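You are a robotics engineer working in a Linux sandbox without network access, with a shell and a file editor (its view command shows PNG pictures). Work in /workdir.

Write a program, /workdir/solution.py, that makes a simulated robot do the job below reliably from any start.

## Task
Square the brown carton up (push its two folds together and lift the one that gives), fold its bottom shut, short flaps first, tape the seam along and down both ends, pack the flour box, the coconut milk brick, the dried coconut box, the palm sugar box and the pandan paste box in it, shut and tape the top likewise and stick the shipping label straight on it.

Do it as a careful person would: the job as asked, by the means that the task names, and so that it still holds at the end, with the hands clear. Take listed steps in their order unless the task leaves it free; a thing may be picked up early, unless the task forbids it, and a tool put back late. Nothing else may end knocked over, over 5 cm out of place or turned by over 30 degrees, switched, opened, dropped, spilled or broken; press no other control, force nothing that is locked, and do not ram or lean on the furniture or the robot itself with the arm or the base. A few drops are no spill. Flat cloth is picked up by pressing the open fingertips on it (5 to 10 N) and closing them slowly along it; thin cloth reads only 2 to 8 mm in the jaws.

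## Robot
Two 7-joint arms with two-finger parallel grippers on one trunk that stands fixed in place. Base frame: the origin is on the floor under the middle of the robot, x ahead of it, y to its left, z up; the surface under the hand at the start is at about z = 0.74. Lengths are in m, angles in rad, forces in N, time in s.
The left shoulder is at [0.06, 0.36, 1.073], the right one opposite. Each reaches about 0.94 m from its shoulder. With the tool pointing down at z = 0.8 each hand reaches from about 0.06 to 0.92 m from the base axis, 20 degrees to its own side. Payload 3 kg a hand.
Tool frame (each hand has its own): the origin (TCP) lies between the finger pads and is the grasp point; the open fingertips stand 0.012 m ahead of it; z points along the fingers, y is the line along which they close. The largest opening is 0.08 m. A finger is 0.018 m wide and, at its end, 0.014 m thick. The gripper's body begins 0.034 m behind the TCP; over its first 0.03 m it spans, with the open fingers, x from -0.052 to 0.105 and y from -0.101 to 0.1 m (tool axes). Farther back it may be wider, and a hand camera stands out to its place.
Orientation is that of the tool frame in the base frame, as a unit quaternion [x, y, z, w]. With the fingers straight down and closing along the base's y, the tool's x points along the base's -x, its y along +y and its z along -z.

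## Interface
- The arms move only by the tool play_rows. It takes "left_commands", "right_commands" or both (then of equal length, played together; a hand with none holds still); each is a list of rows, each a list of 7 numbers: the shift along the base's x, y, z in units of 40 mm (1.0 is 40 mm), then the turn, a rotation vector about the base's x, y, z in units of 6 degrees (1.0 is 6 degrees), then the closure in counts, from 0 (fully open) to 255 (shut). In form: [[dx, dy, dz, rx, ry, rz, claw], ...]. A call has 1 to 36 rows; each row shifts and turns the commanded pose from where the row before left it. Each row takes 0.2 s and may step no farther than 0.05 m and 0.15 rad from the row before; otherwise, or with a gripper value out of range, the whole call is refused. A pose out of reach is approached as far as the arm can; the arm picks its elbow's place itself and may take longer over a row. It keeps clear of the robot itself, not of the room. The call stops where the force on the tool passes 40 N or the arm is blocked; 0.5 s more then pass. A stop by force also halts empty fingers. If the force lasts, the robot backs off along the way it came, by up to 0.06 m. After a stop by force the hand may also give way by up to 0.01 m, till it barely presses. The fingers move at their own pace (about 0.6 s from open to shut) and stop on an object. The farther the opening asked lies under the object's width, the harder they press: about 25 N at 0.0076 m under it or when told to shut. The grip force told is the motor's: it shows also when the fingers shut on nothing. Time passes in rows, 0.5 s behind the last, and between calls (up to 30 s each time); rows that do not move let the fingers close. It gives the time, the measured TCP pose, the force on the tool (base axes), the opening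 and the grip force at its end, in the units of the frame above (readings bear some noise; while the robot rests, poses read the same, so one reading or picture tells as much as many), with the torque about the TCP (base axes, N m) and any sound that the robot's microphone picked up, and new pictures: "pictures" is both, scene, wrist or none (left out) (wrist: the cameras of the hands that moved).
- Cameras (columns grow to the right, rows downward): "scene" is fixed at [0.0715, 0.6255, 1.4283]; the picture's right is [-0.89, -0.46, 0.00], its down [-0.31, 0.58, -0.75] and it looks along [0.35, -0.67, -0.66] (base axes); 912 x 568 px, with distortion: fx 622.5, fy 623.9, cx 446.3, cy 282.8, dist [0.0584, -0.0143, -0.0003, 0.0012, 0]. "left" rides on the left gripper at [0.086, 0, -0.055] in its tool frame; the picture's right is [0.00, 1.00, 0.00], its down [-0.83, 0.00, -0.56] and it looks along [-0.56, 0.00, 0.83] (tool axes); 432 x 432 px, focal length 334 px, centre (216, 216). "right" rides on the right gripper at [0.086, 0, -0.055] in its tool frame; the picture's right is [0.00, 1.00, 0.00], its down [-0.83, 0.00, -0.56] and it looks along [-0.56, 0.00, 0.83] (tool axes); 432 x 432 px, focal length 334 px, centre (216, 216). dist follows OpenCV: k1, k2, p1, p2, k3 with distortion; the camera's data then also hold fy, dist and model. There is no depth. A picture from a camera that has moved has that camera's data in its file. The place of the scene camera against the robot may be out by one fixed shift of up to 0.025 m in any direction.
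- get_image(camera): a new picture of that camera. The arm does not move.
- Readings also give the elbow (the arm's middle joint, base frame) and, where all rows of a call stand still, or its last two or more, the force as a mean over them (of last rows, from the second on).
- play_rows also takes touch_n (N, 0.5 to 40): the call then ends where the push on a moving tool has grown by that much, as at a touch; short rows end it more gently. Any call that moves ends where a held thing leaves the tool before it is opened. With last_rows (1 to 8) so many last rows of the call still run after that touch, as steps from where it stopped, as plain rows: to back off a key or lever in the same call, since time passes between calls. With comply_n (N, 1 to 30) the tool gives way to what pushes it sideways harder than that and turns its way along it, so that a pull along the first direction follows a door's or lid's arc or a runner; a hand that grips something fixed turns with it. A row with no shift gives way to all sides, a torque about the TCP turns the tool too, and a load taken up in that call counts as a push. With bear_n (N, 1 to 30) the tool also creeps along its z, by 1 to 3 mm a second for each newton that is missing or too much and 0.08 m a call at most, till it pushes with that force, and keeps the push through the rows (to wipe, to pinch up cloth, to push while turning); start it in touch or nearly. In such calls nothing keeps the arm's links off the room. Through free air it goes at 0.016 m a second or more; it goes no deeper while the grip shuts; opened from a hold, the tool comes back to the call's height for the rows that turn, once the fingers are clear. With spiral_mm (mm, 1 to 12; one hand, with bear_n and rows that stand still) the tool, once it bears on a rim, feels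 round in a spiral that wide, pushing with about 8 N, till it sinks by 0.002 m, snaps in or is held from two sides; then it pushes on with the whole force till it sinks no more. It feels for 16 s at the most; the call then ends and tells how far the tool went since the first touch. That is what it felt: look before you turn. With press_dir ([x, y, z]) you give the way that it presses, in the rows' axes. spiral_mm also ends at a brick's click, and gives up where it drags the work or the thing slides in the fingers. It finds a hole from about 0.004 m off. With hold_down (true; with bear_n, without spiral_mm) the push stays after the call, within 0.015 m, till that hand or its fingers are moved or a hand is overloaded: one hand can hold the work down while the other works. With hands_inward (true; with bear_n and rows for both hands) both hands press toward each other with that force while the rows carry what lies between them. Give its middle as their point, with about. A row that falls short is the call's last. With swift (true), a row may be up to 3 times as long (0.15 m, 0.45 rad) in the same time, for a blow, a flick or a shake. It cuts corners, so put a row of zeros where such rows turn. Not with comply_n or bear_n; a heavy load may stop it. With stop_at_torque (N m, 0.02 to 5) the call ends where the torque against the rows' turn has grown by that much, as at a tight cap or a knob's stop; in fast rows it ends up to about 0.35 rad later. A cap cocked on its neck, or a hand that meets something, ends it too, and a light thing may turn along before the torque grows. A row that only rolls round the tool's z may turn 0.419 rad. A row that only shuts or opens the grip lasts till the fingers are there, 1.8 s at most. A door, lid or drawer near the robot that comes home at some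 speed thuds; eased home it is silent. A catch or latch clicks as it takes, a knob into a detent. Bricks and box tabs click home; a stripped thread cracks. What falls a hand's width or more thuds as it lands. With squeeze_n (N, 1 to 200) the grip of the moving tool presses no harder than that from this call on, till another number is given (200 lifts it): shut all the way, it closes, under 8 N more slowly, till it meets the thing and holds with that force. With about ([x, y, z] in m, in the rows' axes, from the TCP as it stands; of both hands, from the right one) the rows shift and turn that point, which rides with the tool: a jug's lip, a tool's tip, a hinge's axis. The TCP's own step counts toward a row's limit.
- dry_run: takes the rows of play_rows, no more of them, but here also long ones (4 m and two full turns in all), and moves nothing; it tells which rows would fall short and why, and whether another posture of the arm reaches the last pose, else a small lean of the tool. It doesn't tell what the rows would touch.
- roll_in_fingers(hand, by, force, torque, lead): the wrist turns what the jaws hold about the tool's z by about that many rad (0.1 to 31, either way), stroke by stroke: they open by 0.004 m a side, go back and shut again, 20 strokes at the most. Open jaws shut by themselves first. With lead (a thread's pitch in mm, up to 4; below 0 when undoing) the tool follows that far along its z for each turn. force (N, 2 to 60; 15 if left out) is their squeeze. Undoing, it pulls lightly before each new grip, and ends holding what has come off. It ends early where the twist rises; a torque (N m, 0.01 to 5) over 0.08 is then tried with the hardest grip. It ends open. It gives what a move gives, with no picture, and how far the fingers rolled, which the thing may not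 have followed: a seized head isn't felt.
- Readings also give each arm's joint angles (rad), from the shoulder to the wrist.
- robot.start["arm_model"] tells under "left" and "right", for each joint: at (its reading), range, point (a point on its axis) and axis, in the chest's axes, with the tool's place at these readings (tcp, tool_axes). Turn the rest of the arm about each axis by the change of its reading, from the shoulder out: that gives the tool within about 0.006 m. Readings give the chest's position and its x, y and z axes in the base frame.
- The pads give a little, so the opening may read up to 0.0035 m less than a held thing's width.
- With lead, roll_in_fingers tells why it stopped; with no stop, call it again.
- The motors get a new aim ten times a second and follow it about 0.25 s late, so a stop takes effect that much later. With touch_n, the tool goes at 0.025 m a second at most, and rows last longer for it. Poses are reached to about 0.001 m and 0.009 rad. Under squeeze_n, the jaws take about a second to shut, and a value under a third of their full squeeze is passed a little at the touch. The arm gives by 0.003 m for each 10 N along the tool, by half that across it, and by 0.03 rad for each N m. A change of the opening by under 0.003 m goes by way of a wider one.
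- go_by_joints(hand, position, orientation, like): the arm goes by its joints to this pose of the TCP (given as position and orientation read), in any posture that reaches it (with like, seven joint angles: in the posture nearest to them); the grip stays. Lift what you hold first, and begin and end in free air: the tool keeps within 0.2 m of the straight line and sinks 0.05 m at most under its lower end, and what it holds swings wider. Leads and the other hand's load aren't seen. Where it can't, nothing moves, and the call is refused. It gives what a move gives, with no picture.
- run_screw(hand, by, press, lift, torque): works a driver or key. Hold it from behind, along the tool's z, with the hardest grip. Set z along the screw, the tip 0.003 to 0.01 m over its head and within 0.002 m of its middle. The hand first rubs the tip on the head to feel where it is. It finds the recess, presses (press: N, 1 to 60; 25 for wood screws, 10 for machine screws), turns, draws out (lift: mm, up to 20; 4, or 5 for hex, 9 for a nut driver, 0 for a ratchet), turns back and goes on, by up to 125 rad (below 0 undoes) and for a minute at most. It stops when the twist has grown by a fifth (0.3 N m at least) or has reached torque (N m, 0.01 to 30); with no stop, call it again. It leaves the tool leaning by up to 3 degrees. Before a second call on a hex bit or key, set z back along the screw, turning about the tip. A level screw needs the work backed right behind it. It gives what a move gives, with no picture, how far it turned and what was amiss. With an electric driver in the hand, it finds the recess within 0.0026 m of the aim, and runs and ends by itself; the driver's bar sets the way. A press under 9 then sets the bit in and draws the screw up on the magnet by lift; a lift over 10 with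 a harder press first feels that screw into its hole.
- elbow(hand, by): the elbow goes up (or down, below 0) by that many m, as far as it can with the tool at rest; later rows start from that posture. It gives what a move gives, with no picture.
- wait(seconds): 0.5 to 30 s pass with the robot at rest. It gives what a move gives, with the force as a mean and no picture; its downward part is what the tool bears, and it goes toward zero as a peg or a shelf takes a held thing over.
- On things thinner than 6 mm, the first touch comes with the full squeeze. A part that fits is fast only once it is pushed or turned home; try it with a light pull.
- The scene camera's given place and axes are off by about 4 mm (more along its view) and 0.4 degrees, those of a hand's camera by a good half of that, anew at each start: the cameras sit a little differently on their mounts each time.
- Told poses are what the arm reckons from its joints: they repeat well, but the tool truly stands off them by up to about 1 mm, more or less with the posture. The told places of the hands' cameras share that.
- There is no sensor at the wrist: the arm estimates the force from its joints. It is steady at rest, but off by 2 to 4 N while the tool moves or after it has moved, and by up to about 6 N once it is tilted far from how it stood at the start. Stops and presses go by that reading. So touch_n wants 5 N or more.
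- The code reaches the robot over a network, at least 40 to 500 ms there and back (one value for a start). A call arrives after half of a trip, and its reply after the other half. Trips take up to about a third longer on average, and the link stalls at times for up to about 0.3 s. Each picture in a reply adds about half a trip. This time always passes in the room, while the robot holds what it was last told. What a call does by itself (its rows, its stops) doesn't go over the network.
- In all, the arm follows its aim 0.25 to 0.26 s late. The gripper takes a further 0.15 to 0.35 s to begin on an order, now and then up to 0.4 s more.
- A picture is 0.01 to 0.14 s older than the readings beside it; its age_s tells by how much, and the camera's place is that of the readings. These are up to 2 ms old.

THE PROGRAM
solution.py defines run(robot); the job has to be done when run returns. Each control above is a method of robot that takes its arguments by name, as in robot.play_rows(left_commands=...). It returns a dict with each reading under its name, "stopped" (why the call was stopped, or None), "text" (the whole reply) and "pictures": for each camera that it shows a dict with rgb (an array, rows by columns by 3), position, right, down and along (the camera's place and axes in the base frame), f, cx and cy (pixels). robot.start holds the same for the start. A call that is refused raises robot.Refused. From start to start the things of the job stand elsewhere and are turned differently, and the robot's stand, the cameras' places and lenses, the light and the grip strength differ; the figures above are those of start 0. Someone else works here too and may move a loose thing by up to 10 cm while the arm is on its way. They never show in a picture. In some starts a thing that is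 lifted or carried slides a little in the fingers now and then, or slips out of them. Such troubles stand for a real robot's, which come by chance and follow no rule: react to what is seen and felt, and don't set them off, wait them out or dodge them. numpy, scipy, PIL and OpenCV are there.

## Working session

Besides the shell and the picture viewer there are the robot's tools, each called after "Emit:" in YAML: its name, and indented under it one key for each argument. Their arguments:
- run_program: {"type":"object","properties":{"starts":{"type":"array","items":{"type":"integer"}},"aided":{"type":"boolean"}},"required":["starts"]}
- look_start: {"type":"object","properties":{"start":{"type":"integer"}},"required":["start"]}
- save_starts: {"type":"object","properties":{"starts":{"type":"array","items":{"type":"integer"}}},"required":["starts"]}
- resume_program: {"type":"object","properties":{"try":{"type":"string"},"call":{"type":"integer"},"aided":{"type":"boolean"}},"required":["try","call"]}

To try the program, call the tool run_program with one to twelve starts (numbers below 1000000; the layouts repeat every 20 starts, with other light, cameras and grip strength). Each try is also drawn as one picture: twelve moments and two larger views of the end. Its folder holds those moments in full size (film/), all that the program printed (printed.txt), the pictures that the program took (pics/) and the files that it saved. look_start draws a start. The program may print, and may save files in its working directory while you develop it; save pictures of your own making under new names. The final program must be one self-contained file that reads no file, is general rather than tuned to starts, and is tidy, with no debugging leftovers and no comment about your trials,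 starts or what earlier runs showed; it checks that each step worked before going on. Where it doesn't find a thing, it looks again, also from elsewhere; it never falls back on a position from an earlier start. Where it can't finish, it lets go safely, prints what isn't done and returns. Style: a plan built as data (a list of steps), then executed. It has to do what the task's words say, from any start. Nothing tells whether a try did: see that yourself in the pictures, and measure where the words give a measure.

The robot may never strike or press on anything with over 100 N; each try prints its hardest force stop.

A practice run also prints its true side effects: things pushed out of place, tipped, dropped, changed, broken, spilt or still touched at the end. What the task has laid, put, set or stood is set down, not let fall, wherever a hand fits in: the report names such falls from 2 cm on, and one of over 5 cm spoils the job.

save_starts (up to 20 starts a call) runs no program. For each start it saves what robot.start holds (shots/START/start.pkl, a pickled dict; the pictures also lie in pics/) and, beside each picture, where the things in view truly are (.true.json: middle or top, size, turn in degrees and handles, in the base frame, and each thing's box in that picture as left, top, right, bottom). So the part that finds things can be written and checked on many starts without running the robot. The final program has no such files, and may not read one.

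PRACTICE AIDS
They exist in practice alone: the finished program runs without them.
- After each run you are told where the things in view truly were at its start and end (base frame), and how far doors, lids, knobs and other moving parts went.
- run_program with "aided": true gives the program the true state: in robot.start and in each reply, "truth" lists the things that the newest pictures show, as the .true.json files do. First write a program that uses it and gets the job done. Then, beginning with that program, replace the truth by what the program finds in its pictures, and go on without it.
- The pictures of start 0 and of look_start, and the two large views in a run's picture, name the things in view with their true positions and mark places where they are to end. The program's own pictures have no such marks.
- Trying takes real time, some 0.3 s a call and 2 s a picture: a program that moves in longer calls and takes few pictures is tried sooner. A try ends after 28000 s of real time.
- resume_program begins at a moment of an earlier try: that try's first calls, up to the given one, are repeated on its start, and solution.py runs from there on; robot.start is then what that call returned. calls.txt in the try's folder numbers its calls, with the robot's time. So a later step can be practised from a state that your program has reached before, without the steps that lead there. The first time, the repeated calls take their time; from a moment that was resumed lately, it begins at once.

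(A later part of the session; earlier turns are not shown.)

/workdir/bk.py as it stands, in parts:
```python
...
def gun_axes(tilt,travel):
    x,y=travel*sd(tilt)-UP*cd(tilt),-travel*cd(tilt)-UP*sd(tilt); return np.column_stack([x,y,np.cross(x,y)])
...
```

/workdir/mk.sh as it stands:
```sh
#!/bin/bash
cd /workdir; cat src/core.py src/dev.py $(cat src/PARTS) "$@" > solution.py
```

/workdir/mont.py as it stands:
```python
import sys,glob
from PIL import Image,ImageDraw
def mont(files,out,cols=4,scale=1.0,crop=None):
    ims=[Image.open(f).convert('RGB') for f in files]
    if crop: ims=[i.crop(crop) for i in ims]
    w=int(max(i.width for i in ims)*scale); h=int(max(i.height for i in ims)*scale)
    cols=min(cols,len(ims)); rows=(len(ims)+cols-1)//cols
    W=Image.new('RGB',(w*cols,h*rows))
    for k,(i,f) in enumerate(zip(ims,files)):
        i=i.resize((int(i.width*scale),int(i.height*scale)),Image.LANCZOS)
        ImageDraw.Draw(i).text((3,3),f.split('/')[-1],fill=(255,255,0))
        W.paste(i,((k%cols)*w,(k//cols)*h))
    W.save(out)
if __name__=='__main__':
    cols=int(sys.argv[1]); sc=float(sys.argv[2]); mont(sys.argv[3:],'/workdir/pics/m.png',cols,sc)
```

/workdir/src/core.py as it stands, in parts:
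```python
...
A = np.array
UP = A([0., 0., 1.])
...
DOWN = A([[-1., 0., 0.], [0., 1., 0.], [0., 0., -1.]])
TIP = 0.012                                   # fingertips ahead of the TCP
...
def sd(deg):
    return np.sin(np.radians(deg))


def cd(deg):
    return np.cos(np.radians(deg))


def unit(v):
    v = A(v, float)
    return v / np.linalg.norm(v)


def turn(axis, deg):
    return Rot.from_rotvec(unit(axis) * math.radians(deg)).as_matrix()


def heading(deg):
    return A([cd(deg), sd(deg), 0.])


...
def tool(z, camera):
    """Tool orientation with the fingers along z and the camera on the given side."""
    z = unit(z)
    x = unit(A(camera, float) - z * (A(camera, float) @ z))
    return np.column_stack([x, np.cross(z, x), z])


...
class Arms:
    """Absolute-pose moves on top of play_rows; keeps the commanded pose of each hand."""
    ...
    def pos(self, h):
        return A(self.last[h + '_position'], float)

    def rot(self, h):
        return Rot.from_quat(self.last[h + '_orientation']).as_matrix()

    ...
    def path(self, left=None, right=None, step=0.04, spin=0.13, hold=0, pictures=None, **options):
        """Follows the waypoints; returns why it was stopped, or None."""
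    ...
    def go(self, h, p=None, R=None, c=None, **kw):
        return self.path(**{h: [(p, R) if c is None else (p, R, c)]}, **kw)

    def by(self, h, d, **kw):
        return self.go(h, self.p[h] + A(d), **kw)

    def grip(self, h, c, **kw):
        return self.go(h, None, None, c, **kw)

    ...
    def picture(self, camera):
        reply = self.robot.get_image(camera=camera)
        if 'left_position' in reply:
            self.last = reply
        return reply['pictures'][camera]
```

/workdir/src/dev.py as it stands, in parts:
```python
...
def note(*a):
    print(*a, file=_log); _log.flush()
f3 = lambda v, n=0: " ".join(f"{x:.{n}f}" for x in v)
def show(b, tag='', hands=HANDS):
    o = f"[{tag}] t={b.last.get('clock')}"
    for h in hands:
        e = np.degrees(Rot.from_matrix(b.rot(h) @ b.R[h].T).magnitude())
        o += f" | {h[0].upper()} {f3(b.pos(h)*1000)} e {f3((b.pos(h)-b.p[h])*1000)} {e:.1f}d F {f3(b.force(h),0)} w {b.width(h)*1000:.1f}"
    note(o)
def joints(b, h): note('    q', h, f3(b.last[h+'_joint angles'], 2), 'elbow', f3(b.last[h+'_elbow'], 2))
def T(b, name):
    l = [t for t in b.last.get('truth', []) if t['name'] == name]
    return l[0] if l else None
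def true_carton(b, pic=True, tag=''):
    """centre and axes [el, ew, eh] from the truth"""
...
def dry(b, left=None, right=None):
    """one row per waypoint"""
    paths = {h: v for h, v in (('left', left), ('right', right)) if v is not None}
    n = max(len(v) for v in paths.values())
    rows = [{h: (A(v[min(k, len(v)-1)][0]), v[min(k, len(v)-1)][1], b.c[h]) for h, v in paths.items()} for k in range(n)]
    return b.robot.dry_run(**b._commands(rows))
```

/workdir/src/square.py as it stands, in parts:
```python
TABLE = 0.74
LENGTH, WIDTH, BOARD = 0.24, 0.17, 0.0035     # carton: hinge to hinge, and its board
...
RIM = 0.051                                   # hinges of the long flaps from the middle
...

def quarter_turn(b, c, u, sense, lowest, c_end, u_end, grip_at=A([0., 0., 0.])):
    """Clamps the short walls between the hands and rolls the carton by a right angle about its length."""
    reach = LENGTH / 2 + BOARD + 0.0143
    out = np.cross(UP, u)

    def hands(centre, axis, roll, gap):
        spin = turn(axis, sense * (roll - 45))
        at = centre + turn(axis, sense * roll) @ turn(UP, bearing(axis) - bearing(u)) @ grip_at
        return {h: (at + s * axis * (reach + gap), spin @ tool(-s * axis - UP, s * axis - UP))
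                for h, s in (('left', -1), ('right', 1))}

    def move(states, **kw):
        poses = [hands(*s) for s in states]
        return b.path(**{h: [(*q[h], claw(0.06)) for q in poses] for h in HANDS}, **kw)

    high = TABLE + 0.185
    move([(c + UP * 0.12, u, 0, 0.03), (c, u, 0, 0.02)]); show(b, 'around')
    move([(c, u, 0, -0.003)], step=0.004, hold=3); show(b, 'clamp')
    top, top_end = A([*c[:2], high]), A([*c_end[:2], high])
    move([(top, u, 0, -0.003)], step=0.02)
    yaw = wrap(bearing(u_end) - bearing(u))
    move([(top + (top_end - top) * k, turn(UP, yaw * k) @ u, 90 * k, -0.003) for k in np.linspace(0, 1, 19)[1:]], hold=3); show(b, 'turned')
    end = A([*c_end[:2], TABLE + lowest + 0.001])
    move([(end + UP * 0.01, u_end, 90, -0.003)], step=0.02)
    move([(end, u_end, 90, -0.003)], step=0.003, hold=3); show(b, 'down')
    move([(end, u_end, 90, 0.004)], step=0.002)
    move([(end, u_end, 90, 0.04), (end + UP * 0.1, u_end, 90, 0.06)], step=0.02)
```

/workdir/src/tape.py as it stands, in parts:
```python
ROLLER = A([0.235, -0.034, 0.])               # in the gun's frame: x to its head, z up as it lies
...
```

```bash
cd /workdir; ./lg; R=$(ls -d runs/* | tail -1); tail -2 $R/calls.txt; python3 mont.py 2 0.9 $(ls $R/pics/*scene.png | tail -1) $(ls $R/pics/*left.png | tail -1)
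```

```text
    C 512 -189 876 yaw -96.7 eh 0.00 0.00 -1.00 res 2 bB=44 lB=89 rB=89 fB=49 lT=-0
[gun] t=396.3 | L 518 -129 1050 e 0 -0 0 0.2d F -1 -0 0 w 79.6 | R 602 -503 769 e -0 -0 0 0.5d F -2 -1 -0 w 21.9
   gun in hand 99 17 -2
[hold] t=412.7 | L 521 -130 944 e 2 -0 5 0.4d F -1 1 14 w 78.4 | R 479 -465 1136 e -1 -0 0 0.4d F -4 -2 -6 w 21.9
    C 513 -189 876 yaw -96.5 eh 0.00 0.00 -1.00 res 2 bB=86 lB=90 rB=90 fB=86 lT=-0
   gun in hand 99 17 -1
SHORT ['right hand out of reach, approached as far as the arm can: row 2 (row 2: joint 4, 6 at its end (1 is at the shoulder); short by 0.028 m and 0.035 rad)']
[wall] t=414.8 | L 521 -130 944 e 2 -0 4 0.4d F -1 1 14 w 78.7 | R 481 -445 1102 e 0 0 0 0.0d F -2 -3 -7 w 21.9
    q right 0.26 -0.51 -0.67 3.03 -0.36 -0.57 -2.93 elbow -0.02 -0.43 1.38
SHORT ['right hand out of reach, approached as far as the arm can: row 3 (row 3: joint 4, 6 at its end (1 is at the shoulder); short by 0.005 m and 0.0 rad)']
[press] t=416.3 | L 521 -130 944 e 2 -0 4 0.4d F -1 1 13 w 78.7 | R 483 -441 1100 e 0 0 0 0.0d F -3 -3 -4 w 21.9
SHORT ['right hand out of reach, approached as far as the arm can: row 4 (row 4: joint 4, 6 at its end (1 is at the shoulder); short by 0.004 m and 0.017 rad)']
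[0] t=418.1 | L 521 -130 944 e 2 -0 4 0.4d F -1 1 12 w 78.7 | R 484 -433 1101 e 0 0 0 0.0d F -2 -3 -6 w 21.9
SHORT ['right hand out of reach, approached as far as the arm can: row 4 (row 4: joint 4, 6 at its end (1 is at the shoulder); short by 0.004 m and 0.017 rad)']
[20] t=419.8 | L 520 -130 944 e 2 -0 4 0.4d F -1 0 12 w 78.7 | R 487 -426 1102 e 0 0 0 0.0d F -3 -1 -5 w 21.9
SHORT ['right hand out of reach, approached as far as the arm can: row 3 (row 3: joint 4, 6 at its end (1 is at the shoulder); short by 0.004 m and 0.017 rad)']
[45] t=421.4 | L 520 -130 944 e 2 -0 4 0.3d F 0 -0 12 w 78.7 | R 487 -420 1105 e 0 0 0 0.0d F -2 -1 -5 w 21.9
SHORT ['right hand out of reach, approached as far as the arm can: row 3 (row 3: joint 4, 6 at its end (1 is at the shoulder); short by 0.003 m and 0.017 rad)']
[70] t=422.9 | L 520 -130 944 e 2 -0 4 0.3d F -0 -0 12 w 78.9 | R 488 -416 1106 e 0 0 0 0.0d F -2 -2 -5 w 21.9
SHORT ['right hand out of reach, approached as far as the arm can: row 2 (row 2: joint 4, 6 at its end (1 is at the shoulder); short by 0.003 m and 0.017 rad)']
[90] t=424.3 | L 520 -130 944 e 2 -0 4 0.4d F -0 -0 13 w 78.9 | R 488 -415 1108 e 0 0 0 0.0d F -2 -4 -6 w 21.9
SHORT ['right hand out of reach, approached as far as the arm can: row 4 (row 4: joint 4, 6 at its end (1 is at the shoulder); short by 0.006 m and 0.0 rad)']
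[top] t=426.0 | L 520 -130 944 e 2 -0 4 0.4d F -1 0 13 w 78.9 | R 490 -403 1112 e 0 0 0 0.0d F -2 -10 0 w 23.0
    q right 0.15 -0.49 -0.38 3.03 -0.23 -0.56 -2.84 elbow -0.02 -0.40 1.39
    C 513 -189 876 yaw -96.5 eh 0.00 0.00 -1.00 res 2 bB=87 lB=90 rB=90 fB=87 lT=-0
   gun in hand 98 21 -2
[left up] t=429.6 | L 519 -129 1039 e 1 0 -1 0.2d F -0 -0 2 w 79.6 | R 490 -400 1110 e -0 3 -3 1.6d F -3 -1 -5 w 21.9
    C 513 -184 876 yaw -96.7 eh 0.00 -0.00 -1.00 res 2 bB=51 lB=89 rB=89 fB=51
125 426.0 s play_rows
126 429.6 s play_rows
```

View /workdir/pics/m.png

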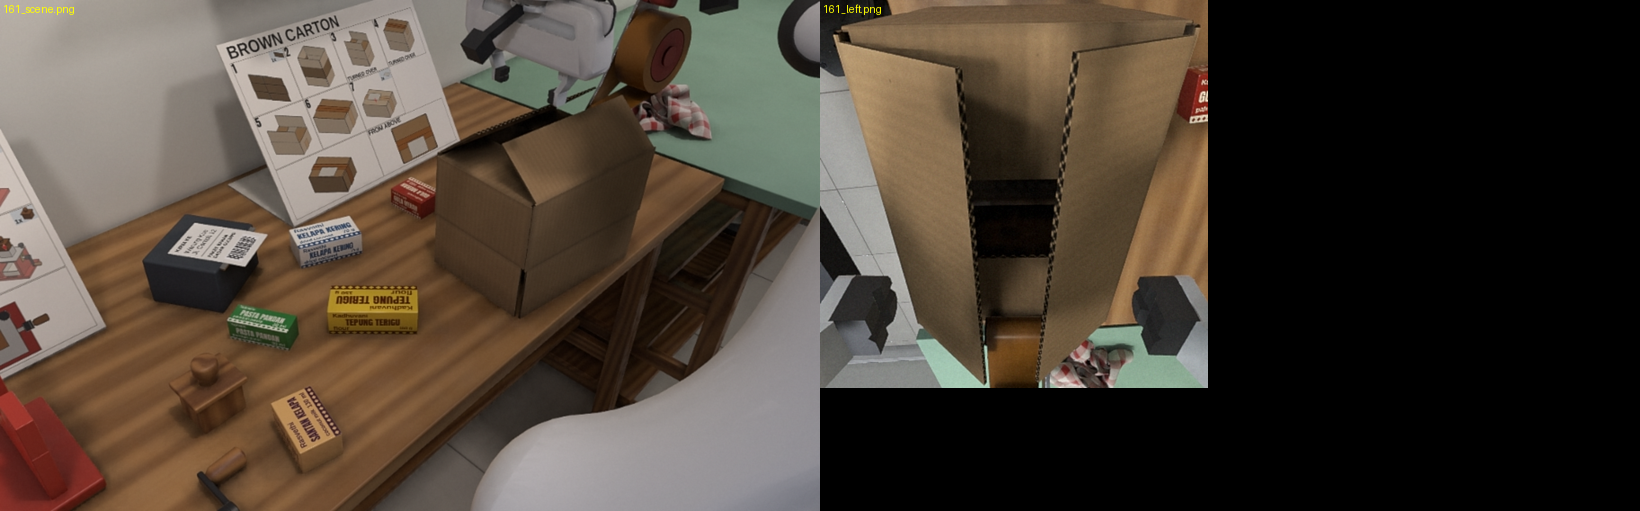

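```bash
cd /workdir; cat > exp/d2.py <<'E'
def run(robot):
    b = Arms(robot)
    b.path(left=[(A([0.45, 0.55, 1.1]), DOWN)], right=[(A([0.47, -0.48, 0.95]), DOWN)])
    e = 0.1355
    for pitch in (25, 38):
      for b0 in (20,):
        note('pitch', pitch, 'b0', b0, 'yaw 90,105,120,135,150')
        Rg = tool([sd(pitch), 0, -cd(pitch)], [-1, 0, 0]); pg = A([0.035, 0, 0.002])
        for cx in (.41, .48, .56):
            for cy in (-.15, -.03):
                o = ''
                for z in (.93, .845):
                    for yaw in (90, 105, 120, 135, 150):
                        t = heading(yaw); top = A([cx, cy, z]); b1 = -52
                        st = [(-e-.05, .05, b0), (-e, -.055, b0), (-e, 0, b0), (-.12, .012, b0*.7), (-.06, .012, b0*.3), (0, .012, 0), (.06, .012, b1*.4), (.12, .012, b1*.8), (e, 0, b1), (e, -.055, b1)]
                        P = [(A([0.5, -0.5, 1.13]), Rg), (A([0.58, -0.5, 1.2]), tool(heading(yaw / 2 - 45) * sd(45) - UP * cd(45), [0, -1, 0]))]
                        for s, hh, be in st:
                            G = gun_axes(be, t); P.append((top + t * s + UP * hh - G @ ROLLER + G @ pg, G @ Rg))
                        tx = dry(b, right=P)['text']
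                        m = re.search(r'\(row (\d+): (joint [\d, ]+|\w+ \w+ \w+)', tx)
                        o += f" {'ok' if not m else 'r' + m[1] + ':' + m[2].replace('joint ', 'j').replace(', ', '').strip()[:8]:>9}"
                    o += ' |'
                note(cx, cy, o)
E
./mk.sh exp/d2.py
```

```text
(no output)
```

Emit:
run_program:
  starts: [4]
  aided: true

```text
start 4: the program ran to its end; ended at 57 s after 121 calls; force stops 0; side effects: none; picture: runs/039_start4/film.png
truly, at the start (base frame, m): brown carton middle [0.518, -0.103, 0.742], turned -90.0 degrees; flour box middle [0.556, 0.106, 0.76], turned 20.0 degrees; brown carton inside top [0.473, -0.103, 0.828], turned -90.0 degrees; coconut milk brick middle [0.492, 0.274, 0.758], turned -14.0 degrees; dried coconut box middle [0.75, 0.028, 0.759], turned -112.0 degrees; palm sugar box middle [0.741, -0.165, 0.757], turned 2.0 degrees; pandan paste box middle [0.663, 0.21, 0.757], turned -151.0 degrees; shipping label middle [0.79, 0.185, 0.815], turned -59.0 degrees; wooden pusher middle [0.603, 0.325, 0.781], turned -90.0 degrees; brown carton back top flap middle [0.612, -0.273, 0.752], turned to 0.0 degrees (shut 90.0, open 0.0); brown carton front top flap middle [0.612, -0.103, 0.742], turned to 0.0 degrees (shut 90.0, open 0.0); brown carton back wall middle [0.518, -0.273, 0.752], turned to 178.0 degrees (shut 90.0, open 0.0); brown carton left top flap middle [0.608, -0.068, 0.749], turned to 0.0 degrees (shut 90.0, open 0.0); crank handle middle [0.49, 0.376, 0.753], turned 0.0 degrees; carton leaflet middle [0.932, -0.185, 0.873], turned -90.0 degrees; brown carton left wall middle [0.518, -0.068, 0.749], turned to 2.0 degrees (shut 90.0, open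 0.0)
truly, at the end (base frame, m): brown carton middle [0.518, -0.103, 0.742], turned -90.0 degrees; flour box middle [0.556, 0.106, 0.76], turned 20.0 degrees; brown carton inside top [0.473, -0.103, 0.828], turned -90.0 degrees; coconut milk brick middle [0.492, 0.274, 0.758], turned -14.0 degrees; dried coconut box middle [0.75, 0.028, 0.759], turned -112.0 degrees; palm sugar box middle [0.741, -0.165, 0.757], turned 2.0 degrees; pandan paste box middle [0.663, 0.21, 0.757], turned -151.0 degrees; shipping label middle [0.79, 0.185, 0.815], turned -59.0 degrees; brown carton right bottom flap middle [0.428, -0.308, 0.745], turned to -0.0 degrees (shut 90.0, open 0.0); brown carton right wall middle [0.518, -0.309, 0.745], turned to 2.0 degrees (shut 90.0, open 0.0); red tape gun middle [0.651, -0.477, 0.769], turned 12.0 degrees; brown carton back bottom flap middle [0.424, -0.273, 0.752], turned to 0.0 degrees (shut 90.0, open 0.0); brown carton back wall middle [0.518, -0.273, 0.752], turned to 178.0 degrees (shut 90.0, open 0.0); brown carton right top flap middle [0.608, -0.308, 0.745], turned to -0.0 degrees (shut 90.0, open 0.0); brown carton back top flap middle [0.612, -0.273, 0.752], turned to 0.0 degrees (shut 90.0, open 0.0); pinned roller middle [0.544, 0.57, 0.763], turned -180.0 degrees
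truly, parts that move: brown carton back top flap turns from 90 (shut) to 0 (open) degrees: 0 at the start, 0 to 0 on the way, 0 at the end; brown carton front top flap turns from 90 (shut) to 0 (open) degrees: 0 at the start, 0 to 0 on the way, 0 at the end; brown carton back wall turns from 90 (shut) to 0 (open) degrees: 178 at the start, 178 to 178 on the way, 178 at the end; brown carton left top flap turns from 90 (shut) to 0 (open) degrees: 0 at the start, 0 to 0 on the way, 0 at the end; brown carton left wall turns from 90 (shut) to 0 (open) degrees: 2 at the start, 2 to 2 on the way, 2 at the end; brown carton back bottom flap turns from 90 (shut) to 0 (open) degrees: 0 at the start, 0 to 0 on the way, 0 at the end; brown carton right bottom flap turns from 90 (shut) to 0 (open) degrees: -0 at the start, -0 to -0 on the way, -0 at the end; brown carton right wall turns from 90 (shut) to 0 (open) degrees: 2 at the start, 2 to 2 on the way, 2 at the end
```

```bash
cd /workdir; ./lg
```

```text
pitch 25 b0 20 yaw 90,105,120,135,150
0.41 -0.15  r3:the arm         ok        ok        ok        ok | r4:the arm  r7:the arm  r8:the arm     r8:j46 r9:the arm  |
0.41 -0.03  r4:the arm  r11:the arm  r11:the arm         ok        ok |    r4:j45 r10:the arm         ok        ok        ok |
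0.48 -0.15         ok        ok        ok        ok        ok |        ok        ok    r11:j1        ok r10:the arm  |
0.48 -0.03         ok r12:the arm         ok        ok        ok |        ok        ok    r10:j1    r11:j1        ok |
0.56 -0.15         ok        ok        ok        ok        ok |    r10:j1    r11:j1        ok        ok    r4:j27 |
0.56 -0.03         ok        ok        ok        ok        ok |        ok    r10:j1    r10:j1    r11:j1        ok |
pitch 38 b0 20 yaw 90,105,120,135,150
0.41 -0.15  r4:the arm         ok        ok        ok        ok | r3:the arm  r8:the arm         ok        ok    r9:j46 |
0.41 -0.03  r4:the arm  r11:the arm  r11:the arm         ok        ok | r3:the arm  r10:the arm  r11:the arm         ok        ok |
0.48 -0.15         ok        ok        ok        ok        ok |        ok        ok        ok        ok        ok |
0.48 -0.03         ok        ok r12:the arm         ok        ok |        ok        ok r11:the arm         ok        ok |
0.56 -0.15         ok        ok        ok        ok        ok |        ok        ok        ok        ok        ok |
0.56 -0.03         ok        ok        ok        ok        ok |        ok        ok    r10:j1    r11:j1        ok |
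```

```bash
cd /workdir
python3 - <<'E'
s=open('src/square.py').read()
s=s.replace("def quarter_turn(b, c, u, sense, lowest, c_end, u_end, grip_at=A([0., 0., 0.])):","def quarter_turn(b, c, u, sense, lowest, c_end, u_end, grip_at=A([0., 0., 0.])):")
s=s.replace("    high = TABLE + 0.185\n","    high = TABLE + 0.185 if sense else c[2] + 0.015\n")
open('src/square.py','w').write(s)
E
cat > exp/t4.py <<'E'
def run(robot):
    b = Arms(robot)
    c, R = true_carton(b); u = unit(R[:, 0] * [1, 1, 0])
    quarter_turn(b, c, u, 0, 0.136, A([0.54, -0.125, 0]), heading(-55))
    c, R = true_carton(b); u = unit(R[:, 0] * [1, 1, 0]); t = -u; w = np.cross(UP, u)
    top = c + UP * (RIM + BOARD)
    hp = A([0.558, -0.5118, 0.769]); G = turn(UP, 12.3); pg = A([0.034, 0, 0.002]); Rg = tool([sd(38), 0, -cd(38)], [-1, 0, 0])
    b.path(right=[(b.p['right'] + UP * 0.1, None), (A([0.6, -0.45, 1.1]), turn(UP, 70) @ DOWN, 0), (hp + G @ pg + UP * 0.1, G @ Rg)], left=[(top + t * 0.15 + UP * 0.16, None, 0), (top + t * 0.06 + UP * 0.12, tool(-UP, t))])
    b.go('right', hp + G @ pg, step=0.02); b.grip('right', 255); show(b, 'gun')
    b.by('right', UP * 0.36, step=0.03, pictures='both')
    def gun():
        g = T(b, 'red tape gun')
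        if g: note('   gun in hand', f3(Rg @ b.rot('right').T @ (A(g['centre']) - b.pos('right')) * 1000 + pg * 1000))
    gun()
    def pose(s, h, tilt):
        Gn = gun_axes(tilt, t); q = top + t * s + UP * h
        return q - Gn @ ROLLER + Gn @ pg, Gn @ Rg
    e = -0.1235 - 0.012
    b.go('right', A([0.58, -0.5, 1.2]), tool(heading(17) * sd(45) - UP * cd(45), [0, -1, 0]))
    b.go('right', *pose(e - 0.05, 0.05, 20)); joints(b, 'right')
    b.go('left', top + t * 0.06 + UP * (TIP + 0.004), step=0.008)
    b.by('left', -UP * 0.008, step=0.002, hold=3); show(b, 'hold'); true_carton(b); gun()
    b.go('right', *pose(e - 0.01, -0.05, 20), hold=3, pictures='both'); show(b, 'wall'); joints(b, 'right'); gun()
E
./mk.sh exp/t4.py
```

```text
(no output)
```

Emit:
resume_program:
  try: "runs/028_start4"
  call: 105
  aided: true

```text
start 4: the program ran to its end; ended at 435 s after 20 calls; force stops 0; side effects: kit carton back bottom is still touched; kit carton front bottom is still touched; kit gun is still touched; picture: runs/040_start4/film.png
truly, at the start (base frame, m): brown carton middle [0.518, -0.103, 0.742], turned -90.0 degrees; flour box middle [0.556, 0.106, 0.76], turned 20.0 degrees; brown carton inside top [0.473, -0.103, 0.828], turned -90.0 degrees; coconut milk brick middle [0.492, 0.274, 0.758], turned -14.0 degrees; dried coconut box middle [0.75, 0.028, 0.759], turned -112.0 degrees; palm sugar box middle [0.741, -0.165, 0.757], turned 2.0 degrees; pandan paste box middle [0.663, 0.21, 0.757], turned -151.0 degrees; shipping label middle [0.79, 0.185, 0.815], turned -59.0 degrees; wooden pusher middle [0.603, 0.325, 0.781], turned -90.0 degrees; brown carton back top flap middle [0.612, -0.273, 0.752], turned to 0.0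 degrees (shut 90.0, open 0.0); brown carton front top flap middle [0.612, -0.103, 0.742], turned to 0.0 degrees (shut 90.0, open 0.0); brown carton back wall middle [0.518, -0.273, 0.752], turned to 178.0 degrees (shut 90.0, open 0.0); brown carton left top flap middle [0.608, -0.068, 0.749], turned to 0.0 degrees (shut 90.0, open 0.0); crank handle middle [0.49, 0.376, 0.753], turned 0.0 degrees; carton leaflet middle [0.932, -0.185, 0.873], turned -90.0 degrees; brown carton left wall middle [0.518, -0.068, 0.749], turned to 2.0 degrees (shut 90.0, open 0.0)
truly, at the end (base frame, m): brown carton middle [0.469, -0.174, 0.876], turned -55.0 degrees; flour box middle [0.582, 0.085, 0.76], turned 44.0 degrees; coconut milk brick middle [0.492, 0.274, 0.758], turned -14.0 degrees; dried coconut box middle [0.75, 0.028, 0.759], turned -112.0 degrees; palm sugar box middle [0.741, -0.165, 0.757], turned 2.0 degrees; pandan paste box middle [0.663, 0.21, 0.757], turned -151.0 degrees; shipping label middle [0.79, 0.185, 0.815], turned -59.0 degrees; brown carton left bottom flap middle [0.495, -0.06, 0.923], turned to 89.6 degrees (shut 90.0, open 0.0); brown carton front bottom flap middle [0.504, -0.149, 0.929], turned to 88.0 degrees (shut 90.0, open 0.0); brown carton back bottom flap middle [0.576, -0.099, 0.928], turned to 88.4 degrees (shut 90.0, open 0.0); brown carton left wall middle [0.471, -0.024, 0.876], turned to 90.0 degrees (shut 90.0, open 0.0); red tape gun middle [0.684, -0.318, 0.993], turned 107.0 degrees; brown carton back wall middle [0.611, -0.075, 0.876], turned to 90.0 degrees (shut 90.0, open 0.0); brown carton right bottom flap middle [0.585, -0.189, 0.923], turned to 89.6 degrees (shut 90.0, open 0.0); brown carton left top flap middle [0.471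, -0.024, 0.786], turned to -0.0 degrees (shut 90.0, open 0.0); brown carton front top flap middle [0.469, -0.174, 0.783], turned to 0.5 degrees (shut 90.0, open 0.0)
truly, parts that move: brown carton back top flap turns from 90 (shut) to 0 (open) degrees: 0 at the start, 0 to 1.1 on the way, 1.1 at the end; brown carton front top flap turns from 90 (shut) to 0 (open) degrees: 0 at the start, 0 to 0.5 on the way, 0.5 at the end; brown carton back wall turns from 90 (shut) to 0 (open) degrees: 178 at the start, 88 to 178 on the way, 90 at the end; brown carton left top flap turns from 90 (shut) to 0 (open) degrees: 0 at the start, 0 to 0 on the way, -0 at the end; brown carton left wall turns from 90 (shut) to 0 (open) degrees: 2 at the start, 2 to 92 on the way, 90 at the end; brown carton front bottom flap turns from 90 (shut) to 0 (open) degrees: 49.4 at the start, 48.2 to 88 on the way, 88 at the end; brown carton left bottom flap turns from 90 (shut) to 0 (open) degrees: 88.7 at the start, 87 to 89.6 on the way, 89.6 at the end; brown carton back bottom flap turns from 90 (shut) to 0 (open) degrees: 44.3 at the start, 43.4 to 88.4 on the way, 88.4 at the end
```

```bash
cd /workdir; ./lg; R=$(ls -d runs/* | tail -1); tail -1 $R/calls.txt; python3 mont.py 2 0.8 $(ls $R/pics/*scene.png | tail -1) $(ls $R/pics/*right.png | tail -1)
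```

```text
    C 512 -189 876 yaw -96.8 eh 0.00 -0.00 -1.00 res 2 bB=44 lB=89 rB=89 fB=49 lT=-0 rT=0
[around] t=387.3 | L 530 -32 875 e -1 0 -1 0.3d F 0 -1 1 w 60.3 | R 493 -346 877 e -0 -0 1 0.3d F -0 -2 1 w 59.8
[clamp] t=390.1 | L 528 -51 876 e 1 4 -1 0.1d F 1 7 0 w 60.5 | R 496 -326 877 e 1 -3 1 0.6d F -2 -10 -2 w 60.0
[turned] t=396.4 | L 461 -12 890 e -2 2 -1 0.5d F -2 4 -0 w 60.5 | R 619 -239 891 e 2 -3 -0 0.5d F 3 -7 -1 w 60.0
[down] t=399.9 | L 461 -12 877 e -2 2 -0 0.3d F -4 4 4 w 60.5 | R 620 -239 878 e 2 -3 1 0.5d F 3 -6 -0 w 60.0
    C 539 -125 876 yaw -55.2 eh 0.00 0.00 -1.00 res 1 bB=43 lB=87 rB=87 fB=48 lT=-0 rT=0
[gun] t=414.2 | L 504 -76 1050 e -1 0 -0 0.2d F 0 0 2 w 80.0 | R 592 -505 772 e 0 -0 1 0.3d F -4 -1 -1 w 21.9
   gun in hand 98 17 -8
    q right 1.60 -0.82 -1.49 2.09 -0.09 0.48 -3.65 elbow 0.15 -0.58 1.29
[hold] t=431.2 | L 505 -76 944 e -0 -1 5 0.3d F -0 -1 13 w 78.9 | R 703 -362 1159 e 1 -1 1 0.4d F -1 -2 -5 w 21.9
    C 540 -124 876 yaw -55.4 eh -0.00 0.00 -1.00 res 1 bB=88 lB=90 rB=90 fB=87 lT=-0
   gun in hand 97 17 -8
[wall] t=434.0 | L 505 -76 943 e -0 -1 5 0.3d F -1 -2 12 w 78.9 | R 679 -329 1059 e 1 -1 1 0.4d F -2 -5 -5 w 21.9
    q right 1.66 -1.00 -1.63 2.25 -0.51 0.29 -3.43 elbow 0.17 -0.62 1.24
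   gun in hand 98 17 -8
125 434.0 s play_rows
```

View /workdir/pics/m.png

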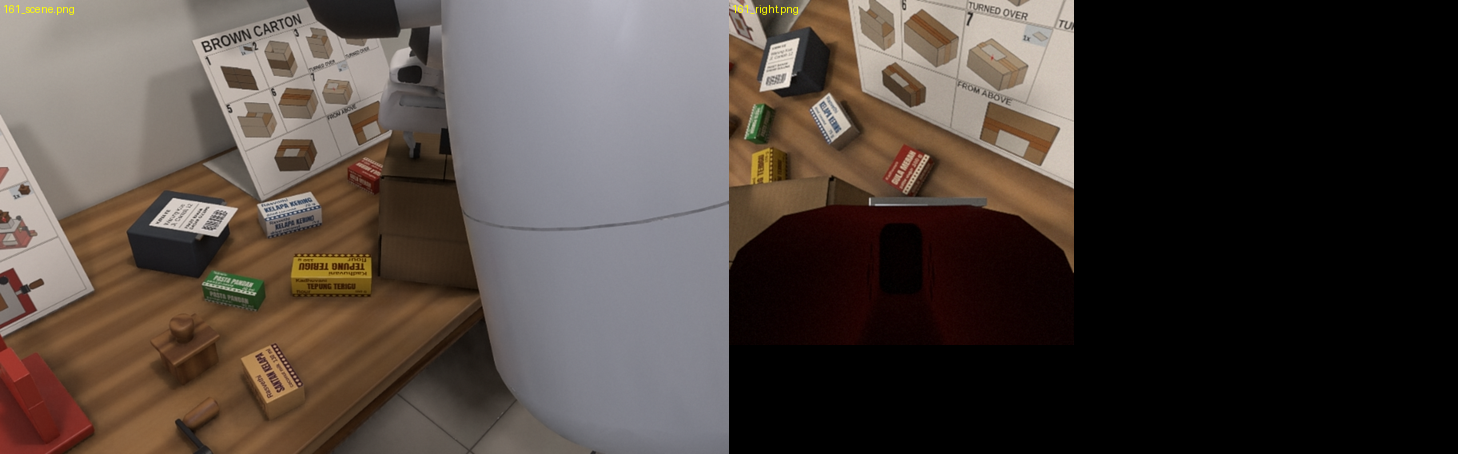

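```bash
cd /workdir; cat > exp/t5.py <<'E'
def run(robot):
    b = Arms(robot)
    c = A([0.540, -0.124, 0.876]); u = heading(-55.3); t = -u; w = np.cross(UP, u)
    top = c + UP * (RIM + BOARD)
    pg = A([0.030, 0, 0.002]); Rg = tool([sd(45), 0, -cd(45)], [-1, 0, 0])
    def pose(s, h, tilt):
        Gn = gun_axes(tilt, t); q = top + t * s + UP * h
        return q - Gn @ ROLLER + Gn @ pg, Gn @ Rg
    e = -0.1235 - 0.012; H = ['right']
    b.go('right', *pose(e - 0.01, -0.05, 20), hold=3); show(b, 'wall')
    b.go('right', *pose(e + 0.010, -0.05, 20), step=0.003, hold=4); show(b, 'press')
    b.go('right', *pose(e + 0.010, -0.01, 20), step=0.004, hold=3); show(b, 'up')
    for a in (0, 20, 45, 70, 90):
        b.go('right', *pose(-0.1235 - 0.012 * cd(a) + 0.010 * cd(a), 0.012 * sd(a) - 0.002 * sd(a), 20), step=0.003, hold=3); show(b, a, H)
    b.go('right', *pose(-0.04, 0.010, 20), step=0.005, hold=3); show(b, 'top'); joints(b, 'right'); true_carton(b)
    b.by('left', UP * 0.1, step=0.01, pictures='both'); show(b, 'left up'); true_carton(b, False)
E
./mk.sh exp/t5.py
```

```text
(no output)
```

Emit:
resume_program:
  try: "runs/040_start4"
  call: 125
  aided: true

```text
start 4: the program ran to its end; ended at 462 s after 11 calls; force stops 0; side effects: kit gun is still touched; picture: runs/041_start4/film.png
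truly, at the start (base frame, m): brown carton middle [0.518, -0.103, 0.742], turned -90.0 degrees; flour box middle [0.556, 0.106, 0.76], turned 20.0 degrees; brown carton inside top [0.473, -0.103, 0.828], turned -90.0 degrees; coconut milk brick middle [0.492, 0.274, 0.758], turned -14.0 degrees; dried coconut box middle [0.75, 0.028, 0.759], turned -112.0 degrees; palm sugar box middle [0.741, -0.165, 0.757], turned 2.0 degrees; pandan paste box middle [0.663, 0.21, 0.757], turned -151.0 degrees; shipping label middle [0.79, 0.185, 0.815], turned -59.0 degrees; wooden pusher middle [0.603, 0.325, 0.781], turned -90.0 degrees; brown carton back top flap middle [0.612, -0.273, 0.752], turned to 0.0 degrees (shut 90.0, open 0.0); brown carton front top flap middle [0.612, -0.103, 0.742], turned to 0.0 degrees (shut 90.0, open 0.0); brown carton back wall middle [0.518, -0.273, 0.752], turned to 178.0 degrees (shut 90.0, open 0.0); brown carton left top flap middle [0.608, -0.068, 0.749], turned to 0.0 degrees (shut 90.0, open 0.0); crank handle middle [0.49, 0.376, 0.753], turned 0.0 degrees; carton leaflet middle [0.932, -0.185, 0.873], turned -90.0 degrees; brown carton left wall middle [0.518, -0.068, 0.749], turned to 2.0 degrees (shut 90.0, open 0.0)
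truly, at the end (base frame, m): brown carton middle [0.469, -0.174, 0.876], turned -55.0 degrees; flour box middle [0.582, 0.085, 0.76], turned 44.0 degrees; brown carton inside top [0.54, -0.124, 0.921], turned -55.0 degrees; coconut milk brick middle [0.492, 0.274, 0.758], turned -14.0 degrees; dried coconut box middle [0.75, 0.028, 0.759], turned -112.0 degrees; palm sugar box middle [0.741, -0.165, 0.757], turned 2.0 degrees; pandan paste box middle [0.663, 0.21, 0.757], turned -151.0 degrees; shipping label middle [0.79, 0.185, 0.815], turned -59.0 degrees; red tape gun middle [0.618, -0.237, 1.056], turned 125.0 degrees; brown carton left bottom flap middle [0.495, -0.06, 0.923], turned to 89.7 degrees (shut 90.0, open 0.0); brown carton front bottom flap middle [0.504, -0.149, 0.927], turned to 89.7 degrees (shut 90.0, open 0.0); brown carton back bottom flap middle [0.576, -0.099, 0.927], turned to 89.7 degrees (shut 90.0, open 0.0); brown carton left wall middle [0.471, -0.024, 0.876], turned to 89.9 degrees (shut 90.0, open 0.0); brown carton right bottom flap middle [0.585, -0.189, 0.923], turned to 89.7 degrees (shut 90.0, open 0.0); brown carton back wall middle [0.611, -0.075, 0.876], turned to 90.1 degrees (shut 90.0, open 0.0); brown carton right wall middle [0.61, -0.224, 0.876], turned to 89.9 degrees (shut 90.0, open 0.0)
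truly, parts that move: brown carton back top flap turns from 90 (shut) to 0 (open) degrees: 0 at the start, 0 to 0 on the way, 0 at the end; brown carton front top flap turns from 90 (shut) to 0 (open) degrees: 0 at the start, 0 to 0.6 on the way, 0.5 at the end; brown carton back wall turns from 90 (shut) to 0 (open) degrees: 178 at the start, 88 to 178 on the way, 90.1 at the end; brown carton left top flap turns from 90 (shut) to 0 (open) degrees: 0 at the start, 0 to 0 on the way, -0 at the end; brown carton left wall turns from 90 (shut) to 0 (open) degrees: 2 at the start, 2 to 92 on the way, 89.9 at the end; brown carton front bottom flap turns from 90 (shut) to 0 (open) degrees: 49.4 at the start, 48.2 to 89.7 on the way, 89.7 at the end; brown carton left bottom flap turns from 90 (shut) to 0 (open) degrees: 88.7 at the start, 87 to 89.7 on the way, 89.7 at the end; brown carton back bottom flap turns from 90 (shut) to 0 (open) degrees: 44.3 at the start, 43.4 to 89.7 on the way, 89.7 at the end
```

```bash
cd /workdir; ./lg; R=$(ls -d runs/* | tail -1); tail -1 $R/calls.txt; python3 mont.py 2 0.9 $(ls $R/pics/*scene.png | tail -1) $(ls $R/pics/*left.png | tail -1)
```

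```text
[wall] t=436.4 | L 505 -76 943 e 0 0 -0 0.0d F -1 -2 13 w 78.9 | R 679 -329 1061 e -0 -1 -0 0.5d F -0 -2 -4 w 21.9
[press] t=439.5 | L 505 -76 943 e 0 0 -0 0.0d F -0 -2 12 w 78.9 | R 669 -315 1062 e 1 -3 0 1.9d F 1 -6 -4 w 22.1
[up] t=443.0 | L 505 -76 943 e 0 0 -0 0.0d F -1 -0 13 w 78.9 | R 669 -315 1102 e 1 -2 1 1.7d F 0 -5 -5 w 22.1
[0] t=445.4 | R 669 -314 1113 e 1 -2 1 1.5d F 0 -5 -4 w 22.1
[20] t=447.3 | R 669 -314 1116 e 1 -2 1 1.0d F -1 -4 -3 w 22.1
[45] t=449.2 | R 668 -312 1119 e 0 -1 0 0.5d F -2 -2 -6 w 22.1
[70] t=451.0 | R 668 -312 1121 e 1 -1 -0 0.5d F -2 -2 -6 w 22.1
[90] t=452.7 | R 667 -312 1122 e 1 -1 1 0.5d F -2 -2 -6 w 22.1
[top] t=457.6 | L 505 -76 942 e -0 0 -2 0.2d F 0 -2 10 w 79.4 | R 620 -244 1122 e 1 -2 1 0.6d F -1 -3 2 w 21.9
    q right 1.57 -0.87 -1.38 2.36 -0.55 0.40 -3.15 elbow 0.14 -0.59 1.29
    C 540 -124 876 yaw -55.3 eh -0.00 -0.00 -1.00 res 1 bB=90 lB=90 rB=90 fB=90 lT=-0 fT=0
[left up] t=461.2 | L 504 -75 1038 e -1 1 -5 0.2d F 0 0 1 w 80.0 | R 620 -244 1122 e 0 -2 1 0.5d F -1 -2 -0 w 21.9
    C 540 -124 876 yaw -55.2 eh 0.00 0.00 -1.00 res 1 bB=90 lB=90 rB=90 fB=90
136 461.2 s play_rows
```

View /workdir/pics/m.png

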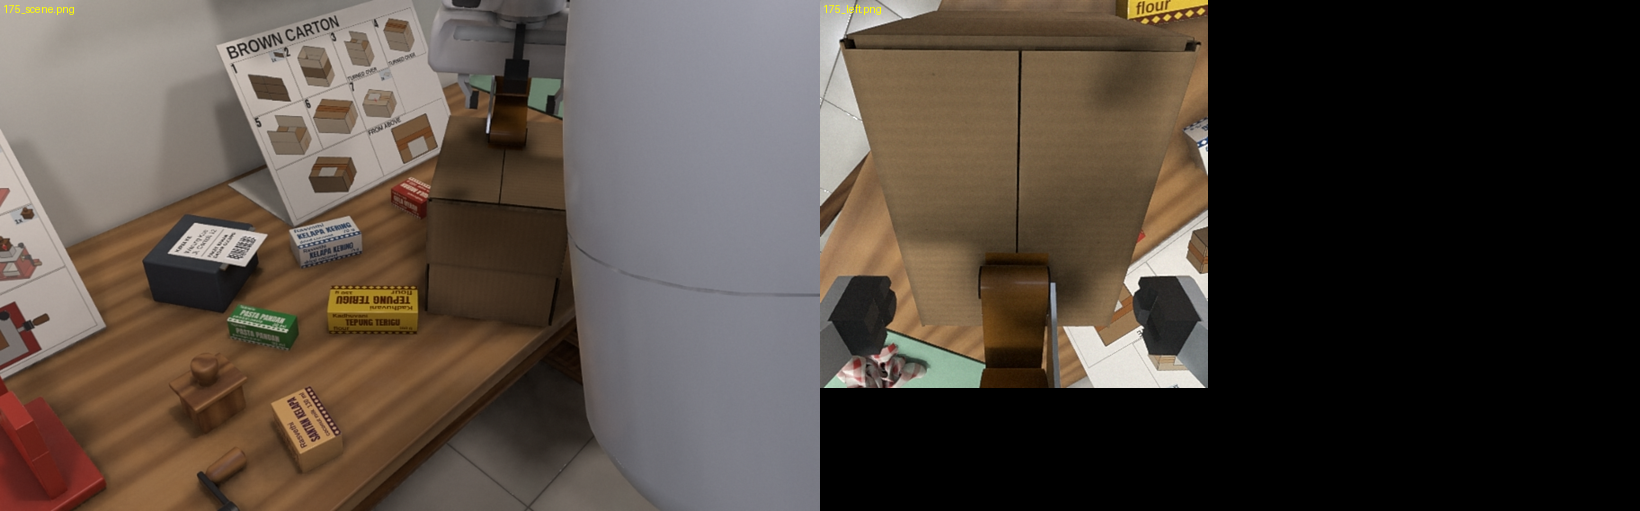

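```bash
cd /workdir
cat > exp/t6.py <<'E'
def run(robot):
    b = Arms(robot)
    c = A([0.540, -0.124, 0.876]); u = heading(-55.3); t = -u; w = np.cross(UP, u)
    top = c + UP * (RIM + BOARD)
    pg = A([0.030, 0, 0.002]); Rg = tool([sd(45), 0, -cd(45)], [-1, 0, 0])
    def pose(s, h, tilt):
        Gn = gun_axes(tilt, t); q = top + t * s + UP * h
        return q - Gn @ ROLLER + Gn @ pg, Gn @ Rg
    e = 0.1235 + 0.012; H = ['right']
    RL = tool(-w * sd(25) - UP * cd(25), w + t * 0.5)
    b.go('left', top + w * 0.16 + t * 0.1 + UP * 0.12, RL, 255); joints(b, 'left')
    b.path(right=[pose(0.0, 0.010, 5), pose(0.06, 0.010, -15), pose(0.11, 0.010, -35)], step=0.008, spin=0.04, hold=3, pictures='both'); show(b, 'end'); joints(b, 'right')
    b.picture('left')
    at = top + w * 0.055 - t * 0.02 - RL[:, 2] * TIP
    b.path(left=[(at + UP * 0.04, None), (at + UP * 0.006, None)], step=0.02)
    b.go('left', at - UP * 0.001, step=0.002, hold=3); show(b, 'hold')
    b.go('right', *pose(0.1235, 0.010, -52), step=0.005, spin=0.04, hold=3); show(b, 'edge')
    for a in (70, 45, 20, 0):
        b.go('right', *pose(0.1235 + 0.012 * cd(a) - 0.008 * cd(a), 0.012 * sd(a) - 0.002 * sd(a) - 0.004 * (a == 0), -52), step=0.003, hold=3); show(b, a)
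    b.go('right', *pose(e - 0.008, -0.05, -52), step=0.004, hold=3, pictures='both'); show(b, 'down'); true_carton(b, False); joints(b, 'right')
    for be in (-44, -36, -28):
        b.go('right', *pose(e - 0.008, -0.05, be), spin=0.04, hold=3, pictures='scene'); show(b, be); note([l for l in b.last['text'].split('\n') if 'sound' in l or 'hear' in l])
    b.go('right', *pose(e + 0.06, -0.05, -28), step=0.005, hold=3, pictures='both'); show(b, 'away'); true_carton(b, False)
E
./mk.sh exp/t6.py
```

```text
(no output)
```

Emit:
resume_program:
  try: "runs/041_start4"
  call: 136
  aided: true

```text
start 4: the program ran to its end; ended at 512 s after 16 calls; force stops 0; side effects: kit carton back bottom is still touched; kit gun is still touched; picture: runs/042_start4/film.png
truly, at the start (base frame, m): brown carton middle [0.518, -0.103, 0.742], turned -90.0 degrees; flour box middle [0.556, 0.106, 0.76], turned 20.0 degrees; brown carton inside top [0.473, -0.103, 0.828], turned -90.0 degrees; coconut milk brick middle [0.492, 0.274, 0.758], turned -14.0 degrees; dried coconut box middle [0.75, 0.028, 0.759], turned -112.0 degrees; palm sugar box middle [0.741, -0.165, 0.757], turned 2.0 degrees; pandan paste box middle [0.663, 0.21, 0.757], turned -151.0 degrees; shipping label middle [0.79, 0.185, 0.815], turned -59.0 degrees; wooden pusher middle [0.603, 0.325, 0.781], turned -90.0 degrees; brown carton back top flap middle [0.612, -0.273, 0.752], turned to 0.0 degrees (shut 90.0, open 0.0); brown carton front top flap middle [0.612, -0.103, 0.742], turned to 0.0 degrees (shut 90.0, open 0.0); brown carton back wall middle [0.518, -0.273, 0.752], turned to 178.0 degrees (shut 90.0, open 0.0); brown carton left top flap middle [0.608, -0.068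, 0.749], turned to 0.0 degrees (shut 90.0, open 0.0); crank handle middle [0.49, 0.376, 0.753], turned 0.0 degrees; carton leaflet middle [0.932, -0.185, 0.873], turned -90.0 degrees; brown carton left wall middle [0.518, -0.068, 0.749], turned to 2.0 degrees (shut 90.0, open 0.0)
truly, at the end (base frame, m): brown carton middle [0.473, -0.18, 0.876], turned -54.0 degrees; flour box middle [0.582, 0.085, 0.76], turned 44.0 degrees; brown carton inside top [0.544, -0.129, 0.921], turned -54.0 degrees; coconut milk brick middle [0.492, 0.274, 0.758], turned -14.0 degrees; dried coconut box middle [0.75, 0.028, 0.759], turned -112.0 degrees; palm sugar box middle [0.741, -0.165, 0.757], turned 2.0 degrees; pandan paste box middle [0.663, 0.21, 0.757], turned -151.0 degrees; shipping label middle [0.79, 0.185, 0.815], turned -59.0 degrees; brown carton back bottom flap middle [0.579, -0.103, 0.927], turned to 90.0 degrees (shut 90.0, open 0.0); brown carton back wall middle [0.614, -0.078, 0.876], turned to 90.0 degrees (shut 90.0, open 0.0); red tape gun middle [0.416, 0.052, 1.026], turned -60.0 degrees; brown carton front bottom flap middle [0.508, -0.154, 0.927], turned to 89.8 degrees (shut 90.0, open 0.0); brown carton left bottom flap middle [0.497, -0.065, 0.923], turned to 89.7 degrees (shut 90.0, open 0.0); brown carton back top flap middle [0.613, -0.078, 0.783], turned to 0.6 degrees (shut 90.0, open 0.0); brown carton left wall middle [0.472, -0.03, 0.876], turned to 90.0 degrees (shut 90.0, open 0.0); brown carton left top flap middle [0.472, -0.03, 0.787], turned to -0.0 degrees (shut 90.0, open 0.0)
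truly, parts that move: brown carton back top flap turns from 90 (shut) to 0 (open) degrees: 0 at the start, 0 to 1.1 on the way, 0.6 at the end; brown carton front top flap turns from 90 (shut) to 0 (open) degrees: 0 at the start, 0 to 0 on the way, 0 at the end; brown carton back wall turns from 90 (shut) to 0 (open) degrees: 178 at the start, 90 to 178 on the way, 90 at the end; brown carton left top flap turns from 90 (shut) to 0 (open) degrees: 0 at the start, 0 to 0 on the way, -0 at the end; brown carton left wall turns from 90 (shut) to 0 (open) degrees: 2 at the start, 2 to 90 on the way, 90 at the end; brown carton left bottom flap turns from 90 (shut) to 0 (open) degrees: 89.6 at the start, 89.6 to 89.7 on the way, 89.7 at the end; brown carton front bottom flap turns from 90 (shut) to 0 (open) degrees: 88 at the start, 88 to 89.8 on the way, 89.8 at the end; brown carton back bottom flap turns from 90 (shut) to 0 (open) degrees: 88.3 at the start, 88.3 to 90 on the way, 90 at the end
```

```bash
cd /workdir; ./lg; R=$(ls -d runs/* | tail -1); tail -1 $R/calls.txt; python3 mont.py 3 0.7 $(ls $R/pics/*scene.png | tail -6)
```

```text
    q left -0.27 0.58 0.86 1.53 -0.03 1.40 -1.49 elbow 0.29 0.36 1.31
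[end] t=475.9 | L 615 50 1050 e 0 1 0 0.3d F -2 -1 1 w 0.0 | R 424 38 1127 e -0 -1 -1 1.1d F -0 -2 -2 w 22.1
    q right 1.08 -0.25 -0.12 2.40 -1.29 0.75 -2.15 elbow 0.07 -0.36 1.40
[hold] t=482.5 | L 602 -106 945 e 1 0 4 0.3d F -2 1 10 w 0.0 | R 424 38 1127 e -0 -1 -1 1.1d F -0 -2 -1 w 22.1
[edge] t=487.0 | L 602 -106 945 e 1 0 4 0.3d F -1 1 10 w 0.0 | R 388 91 1092 e 0 -1 -2 0.7d F -3 -4 -3 w 21.9
[70] t=488.8 | L 602 -106 945 e 1 0 4 0.3d F -1 1 10 w 0.0 | R 388 92 1092 e 0 -2 -1 0.6d F -2 -3 -3 w 21.9
[45] t=490.5 | L 602 -106 945 e 1 0 4 0.4d F -1 0 10 w 0.0 | R 386 93 1090 e 0 -1 -0 0.9d F -2 -2 1 w 21.9
[20] t=492.5 | L 602 -106 945 e 1 0 5 0.4d F -1 -0 9 w 0.0 | R 385 95 1088 e -1 0 1 1.6d F -4 0 5 w 21.9
[0] t=494.7 | L 602 -106 945 e 2 0 5 0.5d F 0 -1 8 w 0.0 | R 382 98 1084 e -4 3 4 2.2d F -7 5 13 w 22.3
[down] t=498.6 | L 603 -107 945 e 2 -1 5 0.6d F 3 -4 9 w 0.0 | R 386 95 1035 e 0 -1 2 3.5d F -3 -0 6 w 29.7
    C 543 -129 876 yaw -54.1 eh 0.00 0.00 -1.00 res 1 bB=90 lB=90 fB=90 bT=1 lT=-0
    q right 1.15 0.06 0.06 2.30 -1.46 1.09 -1.99 elbow 0.10 -0.27 1.38
[-44] t=501.4 | L 603 -107 945 e 2 -1 5 0.6d F 2 -4 8 w 0.0 | R 398 75 1054 e -0 -1 2 3.4d F -3 -0 6 w 30.8
[]
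[-36] t=504.0 | L 603 -107 945 e 2 -1 5 0.6d F 2 -4 7 w 0.0 | R 413 55 1069 e 0 -1 2 3.4d F -4 -1 6 w 32.4
['heard: rip']
[-28] t=506.6 | L 603 -107 945 e 2 -1 5 0.4d F 2 -6 7 w 0.0 | R 427 35 1082 e -1 0 5 3.4d F -6 2 8 w 34.5
['heard: rip']
[away] t=511.1 | L 603 -107 945 e 2 -1 4 0.6d F 1 -3 9 w 0.0 | R 390 89 1075 e 1 -1 -2 0.5d F -3 -0 -5 w 22.1
    C 543 -129 876 yaw -54.1 eh 0.00 0.00 -1.00 res 1 bB=90 lB=90 fB=90 bT=1 lT=-0
152 511.1 s play_rows
```

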